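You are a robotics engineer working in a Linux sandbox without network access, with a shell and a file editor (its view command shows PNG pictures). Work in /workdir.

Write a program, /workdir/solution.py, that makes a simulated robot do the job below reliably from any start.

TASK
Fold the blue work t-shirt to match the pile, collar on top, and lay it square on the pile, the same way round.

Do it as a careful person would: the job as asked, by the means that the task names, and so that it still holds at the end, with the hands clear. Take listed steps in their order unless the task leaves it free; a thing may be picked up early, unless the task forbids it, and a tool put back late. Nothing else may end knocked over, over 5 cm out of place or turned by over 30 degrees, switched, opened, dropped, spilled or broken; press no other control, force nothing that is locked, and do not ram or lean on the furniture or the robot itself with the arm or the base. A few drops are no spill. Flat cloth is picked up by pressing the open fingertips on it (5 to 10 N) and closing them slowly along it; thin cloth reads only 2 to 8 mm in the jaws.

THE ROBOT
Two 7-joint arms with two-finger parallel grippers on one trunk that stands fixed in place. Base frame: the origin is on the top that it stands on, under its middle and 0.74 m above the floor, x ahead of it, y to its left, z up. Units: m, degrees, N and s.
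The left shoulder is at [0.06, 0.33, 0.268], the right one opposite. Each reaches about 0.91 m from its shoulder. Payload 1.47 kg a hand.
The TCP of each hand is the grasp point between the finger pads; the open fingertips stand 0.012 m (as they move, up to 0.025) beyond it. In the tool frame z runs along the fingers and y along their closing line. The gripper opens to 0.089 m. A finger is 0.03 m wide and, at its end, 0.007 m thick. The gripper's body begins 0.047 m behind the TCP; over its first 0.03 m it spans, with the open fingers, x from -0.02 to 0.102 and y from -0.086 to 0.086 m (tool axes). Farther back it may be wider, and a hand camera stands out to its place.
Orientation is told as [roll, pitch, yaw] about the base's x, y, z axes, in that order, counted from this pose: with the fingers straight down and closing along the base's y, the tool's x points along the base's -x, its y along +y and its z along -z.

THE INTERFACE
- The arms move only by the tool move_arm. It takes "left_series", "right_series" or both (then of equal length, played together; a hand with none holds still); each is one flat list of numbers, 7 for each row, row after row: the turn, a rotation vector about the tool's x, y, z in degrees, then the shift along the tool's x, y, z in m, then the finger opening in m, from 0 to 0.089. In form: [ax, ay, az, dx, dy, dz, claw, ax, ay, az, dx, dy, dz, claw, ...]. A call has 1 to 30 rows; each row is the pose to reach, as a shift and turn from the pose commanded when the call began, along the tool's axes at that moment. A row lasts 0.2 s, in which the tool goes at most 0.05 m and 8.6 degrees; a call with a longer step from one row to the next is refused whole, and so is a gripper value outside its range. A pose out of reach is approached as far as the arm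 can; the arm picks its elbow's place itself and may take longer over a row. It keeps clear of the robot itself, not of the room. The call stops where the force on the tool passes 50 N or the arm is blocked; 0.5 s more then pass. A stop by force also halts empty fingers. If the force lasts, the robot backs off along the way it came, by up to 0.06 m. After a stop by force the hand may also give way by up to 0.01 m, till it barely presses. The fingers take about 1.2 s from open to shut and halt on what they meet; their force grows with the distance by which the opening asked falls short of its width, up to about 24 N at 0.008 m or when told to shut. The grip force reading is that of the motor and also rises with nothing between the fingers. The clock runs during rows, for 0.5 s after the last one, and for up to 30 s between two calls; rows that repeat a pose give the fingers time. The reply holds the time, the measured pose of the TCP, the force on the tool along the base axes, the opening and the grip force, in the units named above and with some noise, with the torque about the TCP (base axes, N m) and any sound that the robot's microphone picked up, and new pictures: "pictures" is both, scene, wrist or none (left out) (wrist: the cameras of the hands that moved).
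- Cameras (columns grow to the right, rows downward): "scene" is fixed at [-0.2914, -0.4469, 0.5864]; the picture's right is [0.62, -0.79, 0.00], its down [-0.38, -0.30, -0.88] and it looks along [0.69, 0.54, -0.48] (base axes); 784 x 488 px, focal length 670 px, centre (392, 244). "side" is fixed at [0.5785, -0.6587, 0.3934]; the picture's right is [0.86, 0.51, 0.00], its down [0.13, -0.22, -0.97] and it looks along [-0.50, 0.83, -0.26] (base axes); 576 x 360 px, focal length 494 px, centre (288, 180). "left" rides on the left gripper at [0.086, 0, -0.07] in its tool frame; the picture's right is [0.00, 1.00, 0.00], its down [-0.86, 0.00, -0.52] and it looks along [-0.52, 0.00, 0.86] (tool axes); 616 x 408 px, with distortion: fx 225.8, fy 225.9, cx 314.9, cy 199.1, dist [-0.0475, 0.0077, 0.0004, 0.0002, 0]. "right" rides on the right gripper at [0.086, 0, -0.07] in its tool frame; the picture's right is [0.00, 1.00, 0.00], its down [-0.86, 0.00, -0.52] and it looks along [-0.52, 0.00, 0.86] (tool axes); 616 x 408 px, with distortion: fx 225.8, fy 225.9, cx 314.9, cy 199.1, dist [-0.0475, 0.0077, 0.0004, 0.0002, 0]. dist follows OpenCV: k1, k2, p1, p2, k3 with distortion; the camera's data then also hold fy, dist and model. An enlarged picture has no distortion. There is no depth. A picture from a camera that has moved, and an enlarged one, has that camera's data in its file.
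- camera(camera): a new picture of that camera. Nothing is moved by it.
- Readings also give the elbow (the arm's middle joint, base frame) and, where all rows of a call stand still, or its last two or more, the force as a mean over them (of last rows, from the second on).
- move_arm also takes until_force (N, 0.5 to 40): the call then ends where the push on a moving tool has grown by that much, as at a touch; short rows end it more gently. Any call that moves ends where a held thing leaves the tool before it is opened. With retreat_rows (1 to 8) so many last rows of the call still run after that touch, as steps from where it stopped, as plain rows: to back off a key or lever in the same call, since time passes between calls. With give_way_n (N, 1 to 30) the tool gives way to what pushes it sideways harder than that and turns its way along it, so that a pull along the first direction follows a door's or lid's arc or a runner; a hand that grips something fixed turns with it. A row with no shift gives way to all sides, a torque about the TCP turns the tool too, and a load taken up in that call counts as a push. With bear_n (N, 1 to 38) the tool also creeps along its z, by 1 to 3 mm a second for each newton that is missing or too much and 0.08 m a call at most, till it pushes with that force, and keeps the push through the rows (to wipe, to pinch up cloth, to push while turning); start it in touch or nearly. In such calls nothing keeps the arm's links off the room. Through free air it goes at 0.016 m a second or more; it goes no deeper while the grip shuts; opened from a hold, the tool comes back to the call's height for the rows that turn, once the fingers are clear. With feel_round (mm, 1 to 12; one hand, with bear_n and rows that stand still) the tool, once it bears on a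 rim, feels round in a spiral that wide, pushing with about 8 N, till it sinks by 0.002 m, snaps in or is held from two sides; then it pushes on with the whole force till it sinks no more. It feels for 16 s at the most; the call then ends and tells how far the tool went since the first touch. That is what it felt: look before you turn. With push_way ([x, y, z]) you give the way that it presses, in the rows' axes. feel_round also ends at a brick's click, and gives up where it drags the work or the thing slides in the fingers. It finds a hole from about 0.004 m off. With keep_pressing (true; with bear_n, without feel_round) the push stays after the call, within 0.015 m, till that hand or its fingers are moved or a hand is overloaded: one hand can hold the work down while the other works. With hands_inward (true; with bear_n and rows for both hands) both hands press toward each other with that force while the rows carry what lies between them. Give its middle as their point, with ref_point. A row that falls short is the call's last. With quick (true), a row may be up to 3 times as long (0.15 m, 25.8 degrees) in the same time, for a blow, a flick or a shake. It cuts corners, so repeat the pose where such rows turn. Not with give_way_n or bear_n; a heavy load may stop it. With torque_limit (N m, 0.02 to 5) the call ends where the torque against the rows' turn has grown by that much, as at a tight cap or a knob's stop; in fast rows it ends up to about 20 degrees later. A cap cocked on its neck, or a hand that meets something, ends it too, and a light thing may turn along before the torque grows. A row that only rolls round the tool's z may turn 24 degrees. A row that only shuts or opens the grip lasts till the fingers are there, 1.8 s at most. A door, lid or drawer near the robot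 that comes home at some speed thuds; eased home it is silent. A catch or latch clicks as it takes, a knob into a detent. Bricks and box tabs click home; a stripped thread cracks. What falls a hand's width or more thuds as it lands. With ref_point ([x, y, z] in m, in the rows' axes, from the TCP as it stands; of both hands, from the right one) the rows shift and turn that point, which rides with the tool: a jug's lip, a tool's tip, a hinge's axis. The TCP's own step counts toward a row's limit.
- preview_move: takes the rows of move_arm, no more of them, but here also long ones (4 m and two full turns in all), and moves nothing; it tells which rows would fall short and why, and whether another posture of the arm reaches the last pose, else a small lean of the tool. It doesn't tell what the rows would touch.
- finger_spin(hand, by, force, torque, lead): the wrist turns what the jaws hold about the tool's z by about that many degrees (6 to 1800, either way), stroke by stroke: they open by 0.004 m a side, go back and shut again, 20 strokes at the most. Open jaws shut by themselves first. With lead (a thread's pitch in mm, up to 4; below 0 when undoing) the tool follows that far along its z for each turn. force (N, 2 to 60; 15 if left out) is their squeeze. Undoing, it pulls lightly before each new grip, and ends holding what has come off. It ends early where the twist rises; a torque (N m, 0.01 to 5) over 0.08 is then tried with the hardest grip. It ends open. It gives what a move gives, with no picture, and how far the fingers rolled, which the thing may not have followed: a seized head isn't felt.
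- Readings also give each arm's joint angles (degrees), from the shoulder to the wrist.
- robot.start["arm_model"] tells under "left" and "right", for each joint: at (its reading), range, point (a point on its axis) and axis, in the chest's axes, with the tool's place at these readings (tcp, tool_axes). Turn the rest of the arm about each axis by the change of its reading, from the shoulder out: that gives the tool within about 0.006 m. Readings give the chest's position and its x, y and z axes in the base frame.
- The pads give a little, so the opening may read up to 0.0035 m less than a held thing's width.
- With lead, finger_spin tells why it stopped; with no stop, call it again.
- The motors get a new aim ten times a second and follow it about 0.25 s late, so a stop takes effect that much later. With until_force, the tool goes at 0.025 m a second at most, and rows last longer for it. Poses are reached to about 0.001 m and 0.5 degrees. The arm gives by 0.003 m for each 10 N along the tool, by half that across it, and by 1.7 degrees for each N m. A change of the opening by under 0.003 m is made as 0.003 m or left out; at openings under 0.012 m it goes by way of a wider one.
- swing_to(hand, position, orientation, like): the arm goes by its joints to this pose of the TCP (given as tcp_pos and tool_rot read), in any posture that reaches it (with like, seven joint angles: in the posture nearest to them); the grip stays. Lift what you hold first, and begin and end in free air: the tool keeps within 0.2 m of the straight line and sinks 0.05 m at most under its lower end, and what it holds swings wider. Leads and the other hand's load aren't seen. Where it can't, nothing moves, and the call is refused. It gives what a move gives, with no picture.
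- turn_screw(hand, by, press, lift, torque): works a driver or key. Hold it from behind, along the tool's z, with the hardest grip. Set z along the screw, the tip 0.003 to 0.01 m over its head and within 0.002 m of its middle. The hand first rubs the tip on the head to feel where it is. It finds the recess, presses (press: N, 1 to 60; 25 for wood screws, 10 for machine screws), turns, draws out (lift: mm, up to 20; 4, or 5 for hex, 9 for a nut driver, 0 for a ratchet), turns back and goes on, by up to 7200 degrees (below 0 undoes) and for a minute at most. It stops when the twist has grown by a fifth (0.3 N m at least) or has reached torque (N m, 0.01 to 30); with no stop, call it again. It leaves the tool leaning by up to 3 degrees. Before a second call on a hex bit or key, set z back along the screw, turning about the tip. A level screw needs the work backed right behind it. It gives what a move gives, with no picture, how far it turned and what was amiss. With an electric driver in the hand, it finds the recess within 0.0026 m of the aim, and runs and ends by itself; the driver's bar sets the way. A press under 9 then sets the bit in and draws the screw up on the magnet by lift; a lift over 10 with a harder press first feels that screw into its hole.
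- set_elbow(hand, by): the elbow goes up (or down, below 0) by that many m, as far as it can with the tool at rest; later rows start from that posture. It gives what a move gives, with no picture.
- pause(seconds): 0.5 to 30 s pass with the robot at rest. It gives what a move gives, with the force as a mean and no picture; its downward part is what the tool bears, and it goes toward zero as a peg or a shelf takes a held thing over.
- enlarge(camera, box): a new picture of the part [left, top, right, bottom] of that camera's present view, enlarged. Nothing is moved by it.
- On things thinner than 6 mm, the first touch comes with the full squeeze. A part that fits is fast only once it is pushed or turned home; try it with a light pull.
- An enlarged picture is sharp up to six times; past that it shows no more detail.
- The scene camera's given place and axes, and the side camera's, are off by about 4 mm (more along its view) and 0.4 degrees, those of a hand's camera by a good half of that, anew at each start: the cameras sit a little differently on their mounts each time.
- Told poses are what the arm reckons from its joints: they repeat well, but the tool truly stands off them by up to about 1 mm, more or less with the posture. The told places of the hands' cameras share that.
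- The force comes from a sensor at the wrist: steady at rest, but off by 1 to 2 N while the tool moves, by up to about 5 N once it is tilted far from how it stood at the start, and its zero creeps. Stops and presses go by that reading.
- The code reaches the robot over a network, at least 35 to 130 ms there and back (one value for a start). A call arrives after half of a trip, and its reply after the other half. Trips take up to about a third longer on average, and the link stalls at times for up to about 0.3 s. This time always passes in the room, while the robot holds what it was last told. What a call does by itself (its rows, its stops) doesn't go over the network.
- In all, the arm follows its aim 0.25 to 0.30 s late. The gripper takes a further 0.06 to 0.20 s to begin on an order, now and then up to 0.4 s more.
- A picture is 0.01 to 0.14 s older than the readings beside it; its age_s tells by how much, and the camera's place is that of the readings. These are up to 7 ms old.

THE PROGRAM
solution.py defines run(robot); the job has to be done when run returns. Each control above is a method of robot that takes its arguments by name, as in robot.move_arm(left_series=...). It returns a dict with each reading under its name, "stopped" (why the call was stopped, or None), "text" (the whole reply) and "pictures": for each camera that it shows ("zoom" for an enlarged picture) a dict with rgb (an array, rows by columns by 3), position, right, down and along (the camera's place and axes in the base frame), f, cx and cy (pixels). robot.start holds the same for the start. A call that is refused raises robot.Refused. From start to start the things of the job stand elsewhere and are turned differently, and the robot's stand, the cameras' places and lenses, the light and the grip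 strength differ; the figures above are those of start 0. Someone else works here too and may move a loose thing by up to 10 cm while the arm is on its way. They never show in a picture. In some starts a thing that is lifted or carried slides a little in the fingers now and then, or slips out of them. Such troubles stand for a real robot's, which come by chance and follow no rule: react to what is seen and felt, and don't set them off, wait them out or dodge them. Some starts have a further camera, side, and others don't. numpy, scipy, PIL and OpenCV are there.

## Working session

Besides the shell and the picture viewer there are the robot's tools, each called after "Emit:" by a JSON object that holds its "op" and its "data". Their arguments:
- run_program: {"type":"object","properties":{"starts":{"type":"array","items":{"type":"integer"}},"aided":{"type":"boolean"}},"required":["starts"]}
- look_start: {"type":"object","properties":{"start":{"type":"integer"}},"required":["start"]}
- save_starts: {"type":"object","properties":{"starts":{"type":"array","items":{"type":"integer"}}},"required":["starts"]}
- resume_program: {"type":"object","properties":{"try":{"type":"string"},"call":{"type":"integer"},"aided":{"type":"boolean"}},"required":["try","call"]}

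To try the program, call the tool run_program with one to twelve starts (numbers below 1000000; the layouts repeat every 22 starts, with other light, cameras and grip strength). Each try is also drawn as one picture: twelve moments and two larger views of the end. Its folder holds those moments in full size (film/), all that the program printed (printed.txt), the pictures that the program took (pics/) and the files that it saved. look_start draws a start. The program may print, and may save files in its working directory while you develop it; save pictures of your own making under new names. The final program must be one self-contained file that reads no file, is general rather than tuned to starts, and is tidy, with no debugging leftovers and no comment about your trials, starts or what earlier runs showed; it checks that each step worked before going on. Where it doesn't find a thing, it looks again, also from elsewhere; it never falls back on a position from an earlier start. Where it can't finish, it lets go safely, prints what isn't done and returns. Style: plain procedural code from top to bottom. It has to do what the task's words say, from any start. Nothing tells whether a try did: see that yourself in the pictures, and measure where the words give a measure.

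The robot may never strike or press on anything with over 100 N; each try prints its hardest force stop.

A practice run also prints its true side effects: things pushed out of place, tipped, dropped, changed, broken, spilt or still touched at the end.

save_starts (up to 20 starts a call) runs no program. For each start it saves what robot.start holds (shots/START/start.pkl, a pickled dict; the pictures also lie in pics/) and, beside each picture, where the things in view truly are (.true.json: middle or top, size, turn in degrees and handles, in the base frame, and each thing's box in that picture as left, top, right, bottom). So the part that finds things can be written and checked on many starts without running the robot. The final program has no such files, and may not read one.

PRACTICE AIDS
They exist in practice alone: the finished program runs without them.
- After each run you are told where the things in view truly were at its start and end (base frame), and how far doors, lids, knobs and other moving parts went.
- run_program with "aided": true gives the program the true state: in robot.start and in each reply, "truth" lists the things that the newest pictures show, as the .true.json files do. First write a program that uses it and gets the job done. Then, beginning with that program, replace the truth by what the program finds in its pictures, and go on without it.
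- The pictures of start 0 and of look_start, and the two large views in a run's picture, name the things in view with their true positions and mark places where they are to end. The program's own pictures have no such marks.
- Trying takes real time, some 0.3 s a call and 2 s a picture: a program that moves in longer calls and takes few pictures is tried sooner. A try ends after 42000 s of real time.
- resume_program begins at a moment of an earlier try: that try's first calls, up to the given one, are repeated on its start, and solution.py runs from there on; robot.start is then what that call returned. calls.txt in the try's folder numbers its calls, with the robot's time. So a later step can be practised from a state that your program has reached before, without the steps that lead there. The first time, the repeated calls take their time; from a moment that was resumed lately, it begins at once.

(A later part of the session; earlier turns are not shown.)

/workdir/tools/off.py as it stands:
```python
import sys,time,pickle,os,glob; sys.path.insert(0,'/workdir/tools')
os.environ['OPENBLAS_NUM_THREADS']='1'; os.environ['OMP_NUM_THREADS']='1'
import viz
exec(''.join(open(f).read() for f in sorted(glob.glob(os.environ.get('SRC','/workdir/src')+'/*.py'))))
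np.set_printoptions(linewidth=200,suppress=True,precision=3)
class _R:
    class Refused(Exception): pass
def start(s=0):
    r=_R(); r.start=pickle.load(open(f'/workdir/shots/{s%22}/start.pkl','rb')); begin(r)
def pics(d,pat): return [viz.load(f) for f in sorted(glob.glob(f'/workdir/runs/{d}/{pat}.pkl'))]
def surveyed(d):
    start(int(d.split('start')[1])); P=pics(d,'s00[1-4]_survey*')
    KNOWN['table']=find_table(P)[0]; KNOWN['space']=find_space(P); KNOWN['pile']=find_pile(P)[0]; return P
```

View /workdir/view/a.jpg

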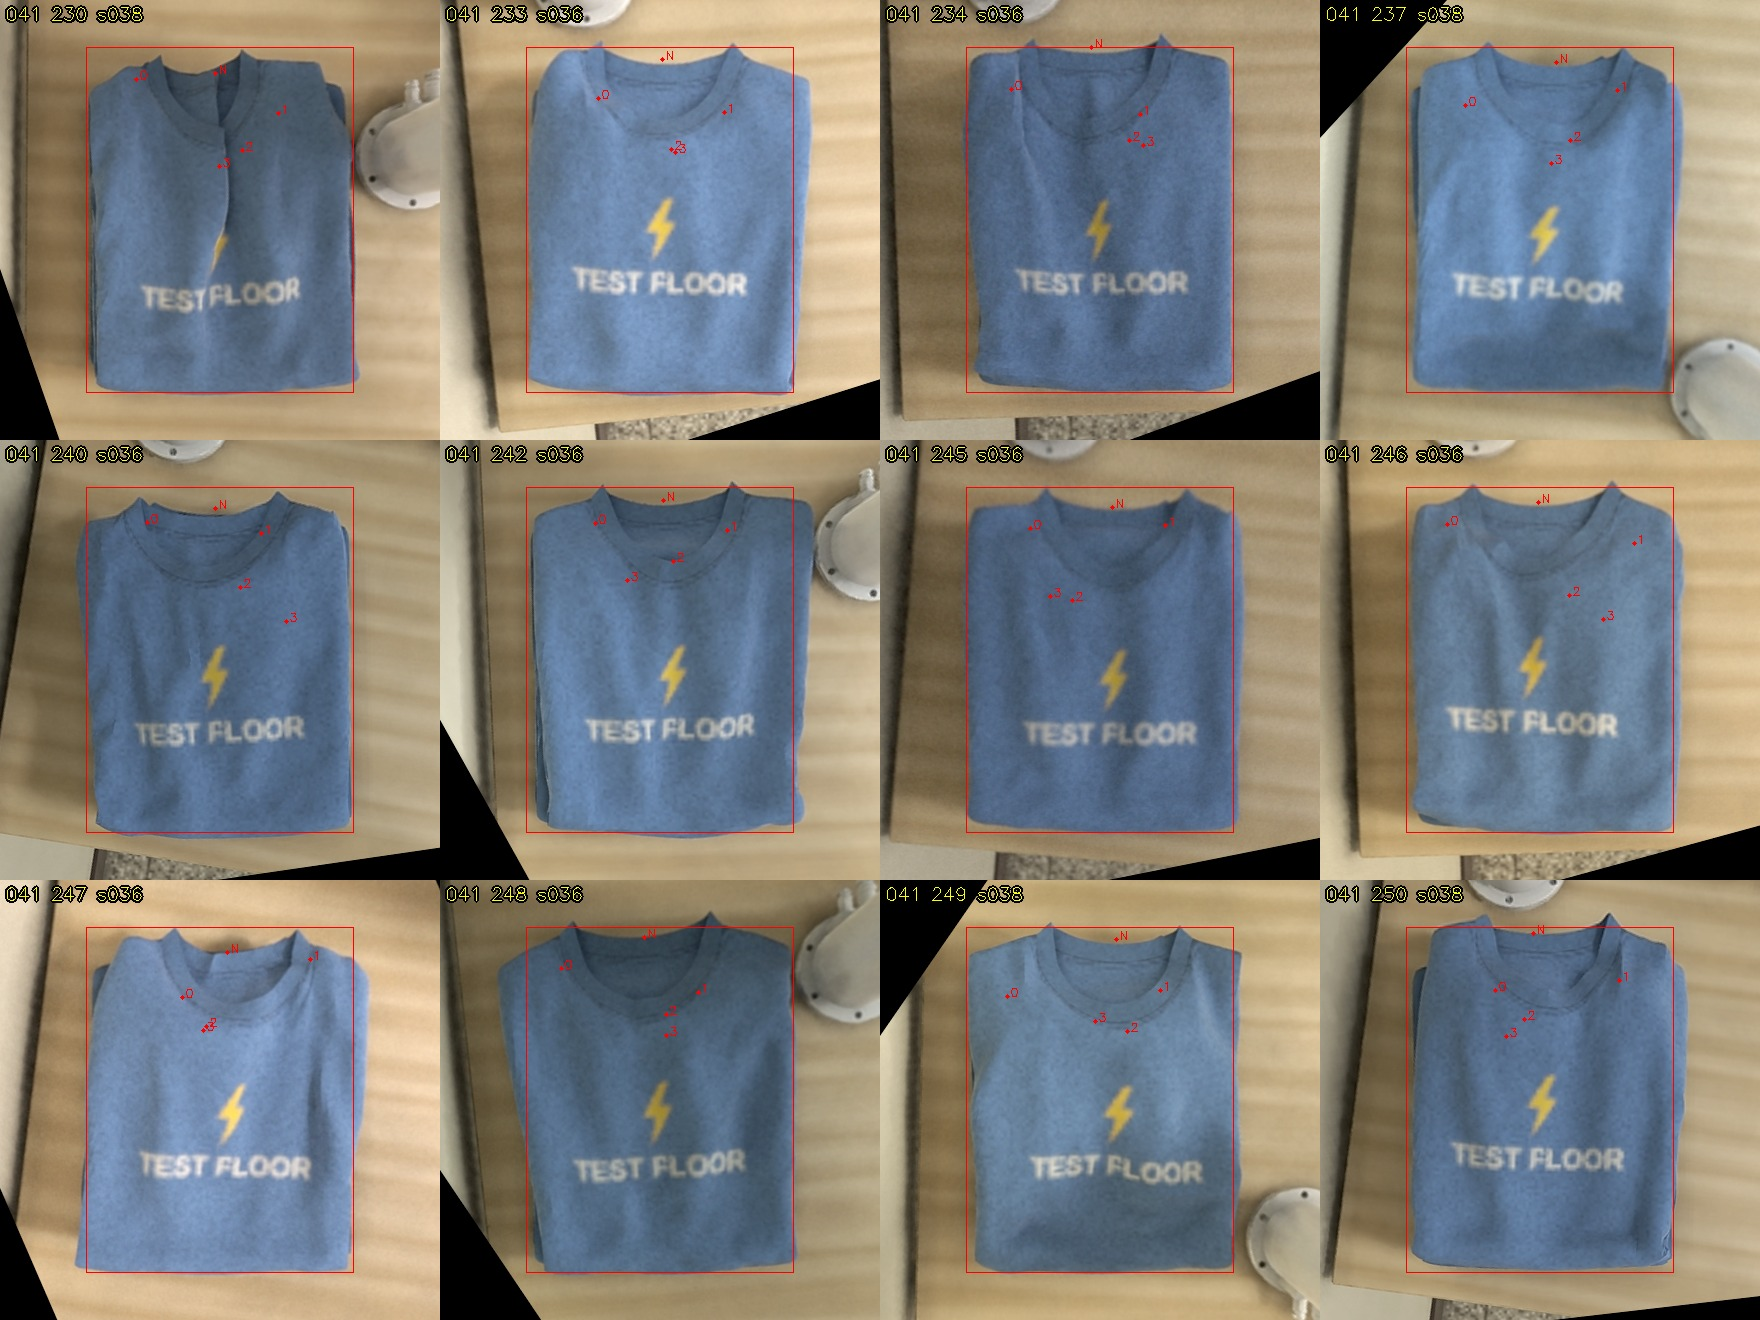

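```bash
cd /workdir; cat tools/edges.py; ls tools; ls runs | awk -F_start '{print $1, $2, $2%22}' | awk '$1>=33 && ($3==0||$3==6||$3==10)' | tr '\n' ';'
```

```text
# outline of the stack in the pile's frame (mm; + = near side) and the true corners
exec(open('/workdir/tools/off.py').read())
num=lambda s:np.array(re.findall(r'-?\d+\.?\d*',s),float)
KIND={**{k:'A' for k in (0,6,10)},**{k:'B' for k in (1,5,9,11,12,18,19,21)},15:'b',16:'b',**{k:'C' for k in (2,7,17)},**{k:'D' for k in (3,4,8,13,14,20)}}
out=[]
for d in sorted(sum([glob.glob('runs/'+a) for a in sys.argv[1].split(',')],[])):
    fs=sorted(glob.glob(d+'/s*pack*t_zoom.pkl'))
    if not fs: continue
    P=[viz.load(f) for f in fs]; F=P[0]['known']['pile']; P.sort(key=lambda p:np.linalg.norm(p['position'][:2]-F[:2])); p=P[0]
    L=np.stack(np.meshgrid(*[np.arange(-.23,.23,.001)]*2,indexing='ij'),-1)
    m=ndimage.binary_fill_holes(ndimage.binary_opening(np.nan_to_num(blueness(p,from_frame(F,L),.07))>0.02,iterations=2))
    lab=ndimage.label(m)[0]; Q=L[lab==lab[230,230]]*1000
    band=lambda a,b:Q[(Q[:,0]>a)&(Q[:,0]<b),1]
    s=int(d.split('start')[1]); line=f"{KIND[s%22]}{s%22:<2} {d[5:8]}/{s:<3} sh {band(80,200).max():4.0f} {band(80,200).min():4.0f} mid {band(-40,40).max():4.0f} {band(-40,40).min():4.0f} back {band(-200,-80).max():4.0f} {band(-200,-80).min():4.0f} len {Q[:,0].max():4.0f} {Q[:,0].min():4.0f}"
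    T=open(d+'/log.txt').read(); T=T[T.rindex('== lay_on_pile'):T.index('== check_pile')]
    o=[0,1] if F[1]>0 else [1,0]
    line+=' w '+str(num(re.findall(r'pinched.*(\[.*?\])',T)[-1])[o])
    outs=[num(x)[o].astype(int) for x in re.findall(r' out (\[.*?\])',T)]
    if outs: line+=' out '+' '.join(str(x) for x in (outs[-6],outs[-4],outs[-3],outs[-2]))
    for t in p['truth'] or []:
        if t['name'].startswith('blue'):
            g=lambda q:np.round(to_frame(F,np.array(q))*1000).astype(int); C=sorted(map(g,t['corners']),key=lambda c:(c[0]<0,-c[1]))
            line+=f" N {g(t['neck'])} C {g(t['centre'])} y {[int(c[1]) for c in C]} top {t['top_z']}"
    out.append(line)
print('\n'.join(sorted(out)))
begins.py
beyond.py
build.sh
cache.py
cal.py
cal2.py
costs.py
cuffs.py
cupn.py
cups.py
draw.py
edges.py
elbows.py
fake.py
fake4.py
firsts.py
flare.py
flats.py
hangs.py
lands.py
last.sh
lat.py
leans.py
logs.sh
mids.py
necks.py
off.py
orth.py
ov.py
p1.py
p2dir.py
p3from1.py
p4.py
p4brief.py
p4each.py
p4plan.py
packs.py
piles.py
places3.py
plantest.py
replan.py
resume.py
sheet.py
skew.py
stages.py
strips.py
sub.py
t1.py
t2.py
t3.py
t4.py
t5.py
tilts.py
tints.py
tops.py
trace.py
viz.py
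036 110 0;036 116 6;036 120 10;037 138 6;037 142 10;038 164 10;039 154 0;039 160 6;039 176 0;039 182 6;039 186 10;040 198 0;040 204 6;040 208 10;040 220 0;040 226 6;041 230 10;041 242 0;041 248 6;
```

```bash
cd /workdir
R=036_start110,036_start116,036_start120,037_start138,038_start164,039_start154,039_start160,039_start176,039_start182,039_start186,040_start198,040_start204,040_start208,040_start220,040_start226,041_start230,041_start242,041_start248
python3 tools/edges.py $R | cut -c1-220; python3 tools/packs.py 036_start120,038_start164,039_start186,040_start208,041_start230,041_start248,041_start242,040_start226 440 1 1; cat tools/stages.py; cat dev/log.py
```

```text
A0  036/110 sh  140 -163 mid  136 -154 back  131 -144 len  187 -182 w [7.1 7.1]
A0  039/154 sh  135 -183 mid  134 -167 back  132 -149 len  189 -183 w [8.  7.2] out [10 36] [ 8 70] [ 7 43] [ 1 51] N [167  -2] C [ -9 -15] y [134, -169, 128, -135] top 0.095
A0  039/176 sh  137 -172 mid  135 -166 back  132 -153 len  190 -181 w [6.3 7.9] out [12 36] [ 8 61] [ 6 42] [ 2 51] N [164 -22] C [-10 -11] y [118, -161, 133, -127] top 0.099
A0  040/198 sh  166 -141 mid  159 -136 back  150 -133 len  192 -185 w [7.3 7.3] out [11 39] [13 57] [ 6 44] [ 3 57] N [183  24] C [-9 20] y [169, -125, 147, -123] top 0.099
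A0  040/220 sh  148 -161 mid  150 -147 back  146 -132 len  188 -182 w [6.6 6.6] out [10 44] [ 2 59] [-1 44] [-3 58] N [170  11] C [-10   9] y [144, -165, 142, -116] top 0.1
A0  041/242 sh  135 -163 mid  133 -156 back  130 -151 len  185 -186 w [6.7 6.7] out [11 43] [16 72] [ 9 45] [ 3 57] N [166  -4] C [-9 -6] y [136, -150, 122, -141] top 0.099
A10 036/120 sh  136 -162 mid  135 -156 back  135 -143 len  187 -180 w [7.1 7.1]
A10 038/164 sh  138 -135 mid  143 -136 back  139 -140 len  174 -190 w [7.7 6.8] out [10 47] [21 56] [14 40] [ 3 46] N [155  35] C [-17   6] y [137, -132, 134, -124] top 0.101
A10 039/186 sh  137 -162 mid  135 -162 back  135 -151 len  196 -184 w [7.1 7.5] out [ 9 47] [22 55] [16 39] [ 3 46] N [176 -20] C [-12  -8] y [135, -162, 129, -133] top 0.1
A10 040/208 sh  136 -133 mid  137 -133 back  134 -134 len  180 -185 w [7.7 7.2] out [10 46] [17 57] [12 44] [ 4 49] N [162  28] C [-18   6] y [126, -114, 126, -122] top 0.102
A10 041/230 sh  137 -139 mid  135 -141 back  135 -146 len  176 -183 w [7.5 5.6] out [ 9 47] [16 57] [11 43] [ 3 46] N [153   4] C [-14   3] y [140, -97, 130, -141] top 0.103
A6  036/116 sh  136 -170 mid  135 -166 back  136 -152 len  194 -179 w [6.8 6.8]
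A6  037/138 sh  142 -159 mid  141 -161 back  132 -150 len  185 -180 w [7.9 6.8] out [ 9 37] [13 53] [ 7 42] [-1 51] N [166   9] C [-9 -5] y [143, -160, 129, -132] top 0.101
A6  039/160 sh  142 -165 mid  140 -153 back  135 -146 len  189 -180 w [6.5 6.8] out [10 38] [14 54] [ 7 39] [-2 52] N [172  -4] C [-9 -4] y [144, -166, 136, -126] top 0.101
A6  039/182 sh  135 -162 mid  134 -149 back  136 -133 len  191 -177 w [6.8 6. ] out [10 39] [14 58] [ 7 41] [-3 53] N [170 -12] C [-8  2] y [126, -163, 132, -116] top 0.102
A6  040/204 sh  154 -135 mid  151 -136 back  137 -137 len  188 -182 w [6.4 7.6] out [ 9 44] [18 53] [ 7 42] [ 3 57] N [164  21] C [-12   6] y [151, -125, 139, -131] top 0.097
A6  040/226 sh  157 -162 mid  153 -142 back  147 -131 len  190 -184 w [8.  6.5] out [ 9 40] [19 53] [ 8 42] [ 2 57] N [170  21] C [-10   7] y [152, -168, 139, -120] top 0.098
A6  041/248 sh  170 -141 mid  158 -142 back  135 -144 len  196 -183 w [6.5 6.5] out [11 45] [20 55] [ 8 43] [ 2 58] N [170  17] C [-10   2] y [169, -134, 118, -137] top 0.099
# true neck and centre (mm, + = near side) at the hang, at z27 and at the end; hands' places there
exec(open('/workdir/tools/off.py').read())
num=lambda s:np.array(re.findall(r'-?\d+\.?\d*',s),float)
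KIND={**{k:'A' for k in (0,6,10)},**{k:'B' for k in (1,5,9,11,12,18,19,21)},15:'b',16:'b',**{k:'C' for k in (2,7,17)},**{k:'D' for k in (3,4,8,13,14,20)}}
out=[]
for d in sorted(sum([glob.glob('runs/'+a) for a in sys.argv[1].split(',')],[])):
    T=open(d+'/log.txt').read()
    if '== check_pile' not in T: continue
    T=T[T.rindex('== lay_on_pile'):T.index('== check_pile')]; s=int(d.split('start')[1]); line=f"{KIND[s%22]}{s%22:<2} {d[5:8]}/{s:<3}"
    F=pickle.load(open(sorted(glob.glob(d+'/s*check_pile*'))[0],'rb'))['known']['pile']; o=[0,1] if F[1]>0 else [1,0]
    A=[num(x).reshape(2,3)[o] for x in re.findall(r'  at ([^\n]*?) err',T)]; outs=[num(x)[o].astype(int) for x in re.findall(r' out (\[.*?\])',T)]
    for pat,k in (('lay_on_pile_z4*',-4),('lay_on_pile_z2*',-3),('check_pile*',-2)):
        tt=[t for f in sorted(glob.glob(d+'/s*'+pat)) for t in pickle.load(open(f,'rb'))['truth'] or [] if t['name'].startswith('blue')]
        g=lambda q:int(round(1000*to_frame(F,np.array(q))[1]))
        line+=' | h %3d %3d dz %3d dl %3d %3d'%(g(A[k][0]),g(A[k][1]),1000*(A[k][0,2]-A[k][1,2]),*(outs[k]-outs[-6]))
        line+=' N %3d C %3d y %3d %4d'%(g(tt[0]['neck']),g(tt[0]['centre']),max(map(g,tt[0]['corners'])),min(map(g,tt[0]['corners']))) if tt else ' '*23
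    out.append(line)
print('\n'.join(sorted(out)))


# ================= development wrapper
import builtins, pickle, time, traceback
DEV = {"n": 0, "calls": 0, "step": ""}
np.set_printoptions(linewidth=200, suppress=True, precision=3)

def log(*a):
    with open("log.txt", "a") as f:
        builtins.print("[%d %.0f]" % (DEV["calls"], KNOWN["reply"]["time"]), *a, file=f)

def keep(p, name, truth=None):
    DEV["n"] += 1
    q = dict(p); q["truth"] = truth; q["rgb"] = cv2.imencode(".png", p["rgb"])[1]
    q["known"] = {k: KNOWN.get(k) for k in ("table", "pile")}
    pickle.dump(q, open("s%03d_%s_%s.pkl" % (DEV["n"], DEV["step"], name), "wb"))

_call = call
def call(control, **a):
    try:
        r = _call(control, **a)
    except Exception as e:
        DEV["calls"] += 1
        log("REFUSED", control, a.get("hand"), np.round(a.get("like", 0)), str(e)[:300]); raise
    DEV["calls"] += 1
    if r.get("stopped"): log("  stop", r["stopped"][:60]) if "until_force" in a else log("STOPPED", control, r["stopped"], *readings("joint angles").round())
    for k in r:
        if "reach" in k or "short" in k: log("  !!", control, k, str(r[k])[:400])
        if "sound" in k and r[k]: log("  sound", r[k])
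    if control in ("camera", "enlarge"):
        for k, p in r["pictures"].items():
            keep(p, DEV.get("tag", "") + k + ("T" if p["position"][2] > 0.53 and k in HANDS and KNOWN["jaws"] > .08 else ""), r.get("truth"))
    return r

def snap(tag):
    DEV["tag"] = tag + "_"
    for c in DEV["cams"]: call("camera", camera=c)
    DEV["tag"] = ""

def wrap(name, before=None, after=None):
    f = globals()[name]
    def g(*a, **k):
        if before: before(*a, **k)
        t = time.process_time(); r = f(*a, **k); DEV["dt"] = time.process_time() - t
        if after: after(r, *a, **k)
        return r
    g.__name__ = name; g.__doc__ = f.__doc__
    globals()[name] = g

def _tips(): return np.array([p + FINGERTIP * R[:, 2] for p, R in map(pose_now, (0, 1))])

def _out():
    t = _tips(); return np.array([np.degrees(np.arctan2(-pose_now(i)[1][:2, 2] @ heading(bearing(t[i] - t[1 - i])), -pose_now(i)[1][2, 2])) for i in (0, 1)]).round()

def _followed(r, postures, *a, **k):
    if not len(postures): return
    want = np.array([arm_chain(i, postures[-1:, i])[2][0] for i in (0, 1)])
    log(" at", *_tips(), "err", np.linalg.norm(_tips() - want, axis=1), "dq", np.abs(readings("joint angles") - postures[-1]).max(1).round(), "out", _out(), "w", readings("gripper_width") * 1000, "F", np.linalg.norm(readings("ft_force"), axis=1).round(), "q", *readings("joint angles").round(1))
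    if KNOWN["jaws"] < 0.01 and 0.21 < _tips()[0, 2] < 0.36: snap("z%02d" % (100 * _tips()[0, 2]))
wrap("follow", after=_followed)
wrap("pinch", after=lambda r, *a, **k: log(" pinched", *_tips(), readings("gripper_width") * 1000))
wrap("ranked", after=lambda r, routes, tries, keep=4: keep > 2 and log(" plans", len(routes), "%.1fs" % DEV["dt"], [round(p['cost']) for p in r], "price %.0f" % r[0]['price'], r[0]['hem'], r[0]['aims'].get('away',[np.zeros((2,3))])[0][:,:2].ravel()))
for _n in ("find_table", "find_pile", "find_print", "just_inside", "corners_toward", "find_shoulder", "creases", "shortfall"):
    wrap(_n, after=lambda r, *a, _n=_n, **k: log(" ", _n, str(r).replace("\n", "")))

def zoom(cam, centre, size, tag):
    p = _call("camera", camera=cam)["pictures"][cam]; DEV["calls"] += 1
    r = np.array(centre) - p["position"]; d = r @ p["along"]
    x, y = r @ p["right"] / d, r @ p["down"] / d; k = p.get("dist", [0, 0]); q = x * x + y * y; s = 1 + q * (k[0] + q * k[1])
    u, v, h = p["cx"] + p["f"] * x * s, p["cy"] + p["f"] * y * s, p["f"] * size / d; H, W = p["rgb"].shape[:2]
    box = [int(max(u - h, 0)), int(max(v - h, 0)), int(min(u + h, W)), int(min(v + h, H))]
    if d > 0 and box[2] - box[0] > 30 and box[3] - box[1] > 30:
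        DEV["tag"] = tag + cam + "_"; call("enlarge", camera=cam, box=box); DEV["tag"] = ""

def _packed(r, *a):
    if DEV["step"] == "check_pile":
        for cam in list(HANDS) + DEV["cams"]: zoom(cam, [*KNOWN["pile"][:2], .07], .27, "pack")
wrap("view_of_pile", after=_packed)
wrap("way_up", after=lambda r, *a, **k: crowding(as_followed(r), 0.4) > 0.3 and log("  way crowded", round(crowding(as_followed(r), 0.4), 1), round(crowding(as_followed(r), 0), 1)))
def _lean(): return np.array([np.degrees(np.arccos(-pose_now(i)[1][2, 2])) for i in (0, 1)]).round()
def _spread(): return np.linalg.norm(np.subtract(*[held_point(p + FINGERTIP * R[:, 2], R) for p, R in map(pose_now, (0, 1))]))
def _taut(r, plan):
    log(" taut %.3f -> %.3f" % (DEV["slack"], _spread()), "lean", _lean(), "w", readings("gripper_width") * 1000, "dF", np.linalg.norm(readings("ft_force") - DEV["F"], axis=1).round(1)); snap("z%02d" % (100 * _tips()[0, 2]))
wrap("draw_taut", lambda p: DEV.update(slack=_spread(), F=readings("ft_force")), _taut)

wrap("allow_for_leans", lambda p: DEV.update(a=np.array(p["aims"]["lay"])), lambda r, p: log(" post", 1000 * (to_frame(KNOWN["pile"], p["aims"]["lay"][0, 0]) - to_frame(KNOWN["pile"], DEV["a"][0, 0]))))

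def _enter(n):
    def f(*a, **k):
        DEV["step"] = n
        log("==", n, a, "wall %d" % (time.time() - DEV["t0"]))
        pickle.dump(({k: v for k, v in KNOWN.items() if k not in ("robot", "reply", "space", "plan")}, np.float16(KNOWN["space"]), a), open("known_%d.pk" % DEV["calls"], "wb"))
    return f
for _n in [n for n in ("survey", "open_hem", "lay_flat", "fold_sides", "lay_on_pile", "check_pile", "recover") if n in globals()]:
    wrap(_n, _enter(_n), lambda r, *a, _n=_n, **k: log("   ->", _n, r))

def print(*a): builtins.print(*a); log("PRINT", *a)
_run = run
def run(robot):
    DEV["t0"] = time.time()
    DEV["cams"] = [c for c in ("scene", "side") if c in robot.start["pictures"]] or ["scene"]
    KNOWN["reply"] = robot.start
    try:
        globals().get("experiment", _run)(robot)
    except Exception:
        log(traceback.format_exc())
    log("END wall %d" % (time.time() - DEV["t0"]))
```

View /workdir/view/a.jpg

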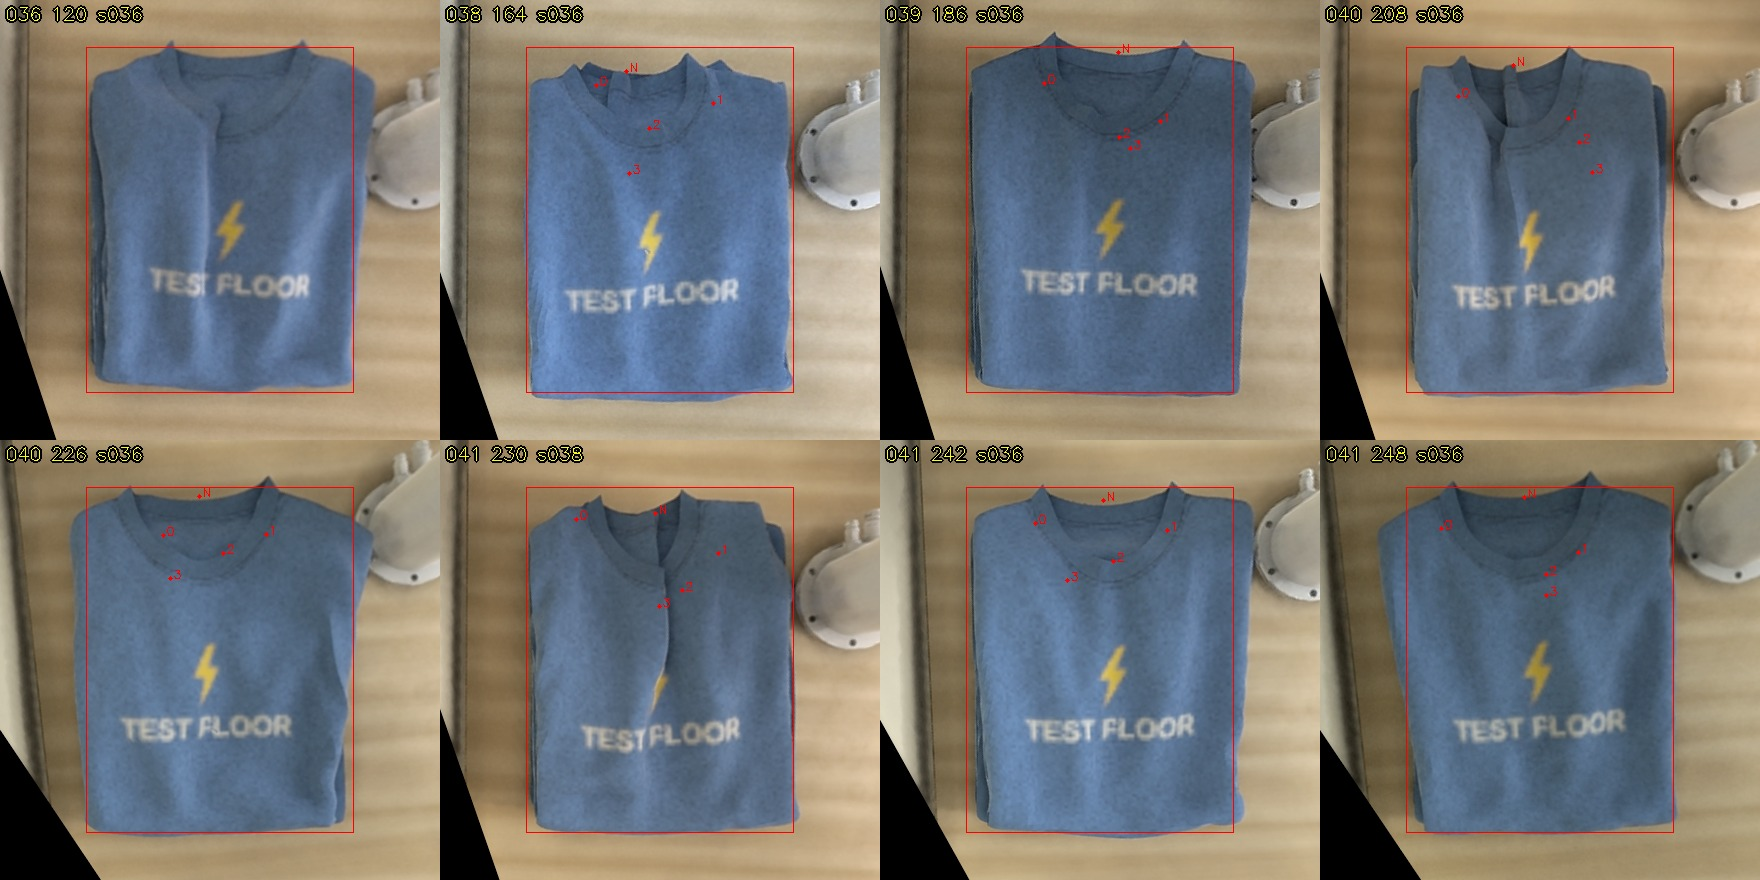

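```bash
cd /workdir && ls runs/041_start230 | tr '\n' ' '; cat tools/hangs.py; cat tools/viz.py | head -40; sed -n '/== lay_on_pile/,$p' runs/041_start230/log.txt | cut -c1-330
```

```text
calls.txt film film.png known_0.pk known_111.pk known_12.pk known_36.pk known_58.pk known_82.pk log.txt pics printed.txt s001_survey_leftT.pkl s002_survey_rightT.pkl s003_survey_leftT.pkl s004_survey_rightT.pkl s005_survey_rightT.pkl s006_open_hem_leftT.pkl s007_open_hem_rightT.pkl s008_open_hem_left.pkl s009_open_hem_right.pkl s010_open_hem_z55_scene.pkl s011_open_hem_z55_side.pkl s012_open_hem_z21_scene.pkl s013_open_hem_z21_side.pkl s014_lay_flat_leftT.pkl s015_lay_flat_rightT.pkl s016_lay_flat_left.pkl s017_lay_flat_right.pkl s018_lay_flat_z69_scene.pkl s019_lay_flat_z69_side.pkl s020_fold_sides_leftT.pkl s021_fold_sides_rightT.pkl s022_fold_sides_left.pkl s023_fold_sides_right.pkl s024_fold_sides_z50_scene.pkl s025_fold_sides_z50_side.pkl s026_fold_sides_z25_scene.pkl s027_fold_sides_z25_side.pkl s028_lay_on_pile_rightT.pkl s029_lay_on_pile_leftT.pkl s030_lay_on_pile_rightT.pkl s031_lay_on_pile_left.pkl s032_lay_on_pile_right.pkl s033_lay_on_pile_z42_scene.pkl s034_lay_on_pile_z42_side.pkl s035_lay_on_pile_z28_scene.pkl s036_lay_on_pile_z28_side.pkl s037_check_pile_rightT.pkl s038_check_pile_packleft_zoom.pkl s039_check_pile_packright_zoom.pkl s040_check_pile_packscene_zoom.pkl s041_check_pile_packside_zoom.pkl solution.py # crops of the fixed cameras' snaps over the pile: hangs.py RUNS PATTERN [size] [cols] [radius]
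exec(open('/workdir/tools/off.py').read())
ims=[]; S=int(sys.argv[3]) if len(sys.argv)>3 else 300; R=float(sys.argv[5]) if len(sys.argv)>5 else .27
for d in sorted(sum([glob.glob('runs/'+p) for p in sys.argv[1].split(',')],[])):
    for f in sorted(glob.glob(d+'/s*.pkl')):
        if not re.search(sys.argv[2],f): continue
        p=viz.load(f); t=[t for t in p['truth'] or [] if t['name'].startswith('blue')]
        c=np.array(t[0]['centre']) if t else np.array([*from_frame(p['known']['pile'],(.1,0)),.2])
        u,v=viz.project(p,c); h=p['f']*R/((c-p['position'])@p['along']); H,W=p['rgb'].shape[:2]
        if not(-h/2<u<W+h/2 and 0<v<H): continue
        M=np.array([[S/2/h,0,S/2-u*S/2/h],[0,S/2/h,S/2-v*S/2/h]]); im=np.uint8(255*(cv2.warpAffine(p['rgb'],M,(S,S),flags=cv2.INTER_CUBIC)/255)**.7).copy()
        for k,Q in enumerate(t[0]['own_corners']+[t[0]['neck']] if t else []):
            q=np.int32(M@[*viz.project(p,np.array(Q)),1]); cv2.circle(im,q,2,(255,0,0),-1); cv2.putText(im,'0123N'[k],q+[3,0],0,.4,(255,0,0),1)
        ims.append(viz.label(im,d[5:].replace('_start',' ')+' '+' '.join(f[:-4].split('_')[-2:])))
viz.tile(ims,int(sys.argv[4]) if len(sys.argv)>4 else 6,'view/c.jpg')
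import pickle, numpy as np, cv2, glob
def load(f):
    p=pickle.load(open(f,'rb')); 
    if p['rgb'].ndim<3: p['rgb']=cv2.imdecode(p['rgb'],1)
    return p
def project(p,P):
    d=np.asarray(P)-p['position']; z=d@p['along']; x=(d@p['right'])/np.maximum(z,1e-6); y=(d@p['down'])/np.maximum(z,1e-6)
    bad=(z<=0.01)|(x*x+y*y>4)
    if 'dist' in p:
        k1,k2,p1,p2,k3=p['dist']; r=np.minimum(x*x+y*y,9); g=1+k1*r+k2*r*r+k3*r**3
        x,y=x*g+2*p1*x*y+p2*(r+2*x*x), y*g+p1*(r+2*y*y)+2*p2*x*y
    u=p['cx']+p['f']*x; v=p['cy']+p.get('fy',p['f'])*y
    return np.where(bad,-1e4,u),np.where(bad,-1e4,v)
def ortho(p,x0=-0.45,x1=1.0,y0=-0.9,y1=0.9,res=0.004,z=0.0,grid=0.1):
    X,Y=np.meshgrid(np.arange(x1,x0,-res),np.arange(y1,y0,-res),indexing='ij')
    u,v=project(p,np.stack([X,Y,np.full_like(X,z)],-1))
    im=cv2.remap(p['rgb'],(u-.5).astype('f4'),(v-.5).astype('f4'),cv2.INTER_CUBIC)
    if grid:
        for x in np.arange(np.ceil(x0/grid)*grid,x1,grid):
            for y in np.arange(np.ceil(y0/grid)*grid,y1,grid):
                cv2.circle(im,(int(round((y1-y)/res)),int(round((x1-x)/res))),2 if abs(x)<1e-6 or abs(y)<1e-6 else 1,(255,0,0),-1)
    return im
def tile(ims,n,f):
    h=max(i.shape[0] for i in ims); w=max(i.shape[1] for i in ims)
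    ims=[np.pad(i,((0,h-i.shape[0]),(0,w-i.shape[1]),(0,0))) for i in ims]
    while len(ims)%n: ims.append(np.zeros_like(ims[0]))
    cv2.imwrite(f,np.vstack([np.hstack(ims[i:i+n]) for i in range(0,len(ims),n)])[...,::-1],[1,92])
def label(im,t):
    im=np.ascontiguousarray(im); cv2.putText(im,str(t),(5,20),0,.6,(0,0,0),4); cv2.putText(im,str(t),(5,20),0,.6,(255,255,0),1); return im
def marks(p,im=None,s=1):
    im=p['rgb'].copy() if im is None else im
    for t in p.get('truth') or []:
        if t['name'].startswith('blue'):
            for k,P in enumerate(t['own_corners']+[t['neck']]):
                u,v=project(p,np.array(P)); c=(int(u*s),int(v*s))
                cv2.circle(im,c,3,(255,0,0),-1); cv2.putText(im,'0123N'[k],(c[0]+4,c[1]),0,.5,(255,0,0),1)
    return im
[82 227] == lay_on_pile () wall 2181
[83 231]  at [0.382 0.239 0.529] [ 0.383 -0.239  0.524] err [0.001 0.004] dq [3. 1.] out [-3.  0.] w [88.8 88.8] F [1. 0.] q [ 72.2  -6.8 -47.3  63.3  -6.6 126.8  -4.7] [  0.5 -11.2  11.6  72.7   2.7 118.6  78. ]
[86 240]  at [0.38  0.24  0.524] [ 0.165 -0.629  0.49 ] err [0.001 0.   ] dq [2. 3.] out [-1. -5.] w [88.8 88.8] F [1. 0.] q [ 11.3 -17.2   3.8  80.1  -0.1 112.1  15.2] [-67.2 -25.7  -2.1  94.3  -1.1 105.1   1. ]
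[87 240]   find_print [   0.215   -0.567 -179.839]
[87 240]   find_print [   0.215   -0.567 -179.839]
[87 240]   find_print [   0.215   -0.567 -179.839]
[88 246]  at [0.381 0.24  0.526] [ 0.381 -0.24   0.524] err [0.001 0.001] dq [0. 1.] out [-1. -0.] w [88.8 88.8] F [1. 0.] q [  8.1 -10.6   6.5  71.6   0.4 119.6  41.3] [-39.  -16.7  38.2  73.2  11.4 119.6   0. ]
[92 249]   find_print [ 0.356 -0.009 90.418]
[92 249]  plans 2 40.4s [48, 124, 173, 253] price 0 0.16091526276431978 [ 0.293 -0.499  0.293 -0.635]
[95 290]  at [ 0.409 -0.118  0.141] [ 0.298 -0.116  0.128] err [0.002 0.001] dq [1. 1.] out [46. 12.] w [88.8 88.8] F [2. 0.] q [  29.2   63.9   23.4   39.4   13.6  111.  -133.5] [ -1.6 -46.7  51.6 159.5  35.9  49.4  19. ]
[96 290]   !! preview_move every row is in reach 
[96 290]   shortfall 0.0
[99 294]  at [ 0.408 -0.116  0.017] [ 0.295 -0.116  0.011] err [0.001 0.001] dq [1. 5.] out [47.  9.] w [69.6 69.9] F [2. 0.] q [  31.5   75.5   21.5   37.1    9.6  104.4 -136.6] [-21.2 -18.2  78.3 164.4  35.5  17.1  23.2]
[100 299]  pinched [ 0.398 -0.118  0.014] [ 0.297 -0.114  0.007] [5.6 7.5]
[101 302]  at [ 0.407 -0.118  0.202] [ 0.294 -0.119  0.198] err [0.008 0.003] dq [1. 3.] out [54.  5.] w [5.2 6.8] F [1. 1.] q [  24.9   64.5   30.    34.6   18.4  116.5 -132.2] [ -4.4 -45.6  41.5 147.2  27.4  68.4  18.2]
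[102 308]  at [-0.033 -0.523  0.426] [-0.035 -0.623  0.414] err [0.003 0.003] dq [4. 8.] out [57. 16.] w [4.8 6.8] F [1. 1.] q [ 83.5  51.8  21.7  36.3  14.8  39.9 -29.5] [  31.5  -67.6  -39.4   89.9  -52.   161.1 -139.8]
[102 308]  post [ 0. 12.]
[103 312]  taut 0.116 -> 0.135 lean [60. 26.] w [4.8 6.8] dF [2.4 2.4]
[106 316]  at [ 0.071 -0.525  0.28 ] [ 0.069 -0.644  0.27 ] err [0.001 0.001] dq [1. 8.] out [43. 11.] w [4.8 6.8] F [2. 1.] q [ 81.5  56.5  10.8  39.6  12.   44.2 -23.4] [  36.5  -74.8  -55.   115.7  -55.4  143.  -115.9]
[109 321]  at [ 0.293 -0.51   0.095] [ 0.292 -0.633  0.085] err [0.002 0.001] dq [ 2. 11.] out [46.  3.] w [4.8 6.8] F [1. 1.] q [ 67.3  68.4  12.5  50.4  12.3  18.3 -32.7] [ 44.7 -92.8 -74.5 134.7 -77.9 103.2 -89.4]
[111 323]  at [ 0.293 -0.513  0.194] [ 0.296 -0.633  0.187] err [0.001 0.001] dq [1. 9.] out [49.  0.] w [34.8 34.8] F [2. 0.] q [ 68.1  59.7   9.8  51.1  15.4  24.  -32.4] [ 46.  -88.7 -60.  130.8 -67.9 107.1 -88.9]
[111 323]    -> lay_on_pile None
[111 323] == check_pile () wall 3069
[112 331]  at [0.38  0.24  0.525] [ 0.38  -0.241  0.524] err [0.001 0.002] dq [3. 1.] out [0. 0.] w [88.4 88.8] F [1. 0.] q [ -1.7 -12.5  13.   73.8   3.3 118.2 -63.1] [ 97.6 -26.3 -47.9  72.4 -23.3 123.5 -82.4]
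[115 344]  at [0.381 0.24  0.525] [ 0.164 -0.628  0.489] err [0.    0.001] dq [1. 4.] out [-1. -5.] w [88.4 88.8] F [1. 0.] q [ 12.2 -16.6   3.1  79.4  -0.2 112.6  15. ] [-66.9 -26.   -2.4  94.8  -1.2 104.9   1.2]
[125 350]  at [0.38  0.24  0.525] [ 0.38  -0.24   0.525] err [0.    0.001] dq [0. 0.] out [-1. -0.] w [88.4 88.8] F [1. 0.] q [  9.1 -10.7   5.6  72.1   0.5 119.4  38.3] [-38.7 -16.8  37.7  73.2  11.6 119.5   0. ]
[125 350]   find_print [   0.199   -0.587 -119.476]
[125 350] PRINT Not done: the shirt does not lie square on the pile; it hangs over by 0.001 m, and its print is 0.083 m and 60 degrees off.
[125 350]    -> check_pile None
[125 350] END wall 3092
```

```bash
cd /workdir && python3 tools/hangs.py 038_start164,039_start186,040_start208,041_start230,041_start248,041_start242 'lay_on_pile_z' 380 4 .3; python3 tools/stages.py 038_start164,039_start186,040_start208,041_start230,041_start248,041_start242 | cut -c1-220
```

```text
A0  041/242 | h  56 -45 dz  -9 dl   5  29 N  14 C   6 y 121 -113 | h  69 -52 dz  -9 dl  -2   2 N  -5 C  -1 y 126 -139 | h  55 -69 dz  -7 dl  -8  14 N  -4 C  -6 y 136 -150
A10 038/164 | h  52 -49 dz -11 dl  11   9 N  20 C  -2 y 130 -118 | h  64 -57 dz -10 dl   4  -7 N   0 C  -5 y 127 -129 | h  66 -57 dz  -9 dl  -7  -1 N  35 C   6 y 137 -132
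A10 039/186 | h  52 -49 dz  -9 dl  13   8 N  -7 C  -8 y 120 -114 | h  64 -57 dz -10 dl   7  -8 N -27 C -16 y 123 -139 | h  67 -58 dz -10 dl  -6  -1 N -20 C  -8 y 135 -162
A10 040/208 | h  56 -44 dz  -9 dl   7  11 N  26 C  -1 y 129 -111 | h  75 -39 dz  -9 dl   2  -2 N  33 C   9 y 143 -105 | h  65 -52 dz  -5 dl  -6   3 N  28 C   6 y 126 -122
A10 041/230 | h  55 -45 dz -12 dl   7  10 N  -8 C  -4 y 130 -125 | h  77 -42 dz -10 dl   2  -4 N  31 C   4 y 137 -122 | h  66 -57 dz  -9 dl  -6  -1 N   4 C   3 y 140 -141
A6  041/248 | h  57 -45 dz -11 dl   9  10 N   7 C  -1 y 127 -117 | h  73 -50 dz -10 dl  -3  -2 N  -8 C   1 y 131 -128 | h  54 -68 dz  -9 dl  -9  13 N  17 C   2 y 169 -137
```

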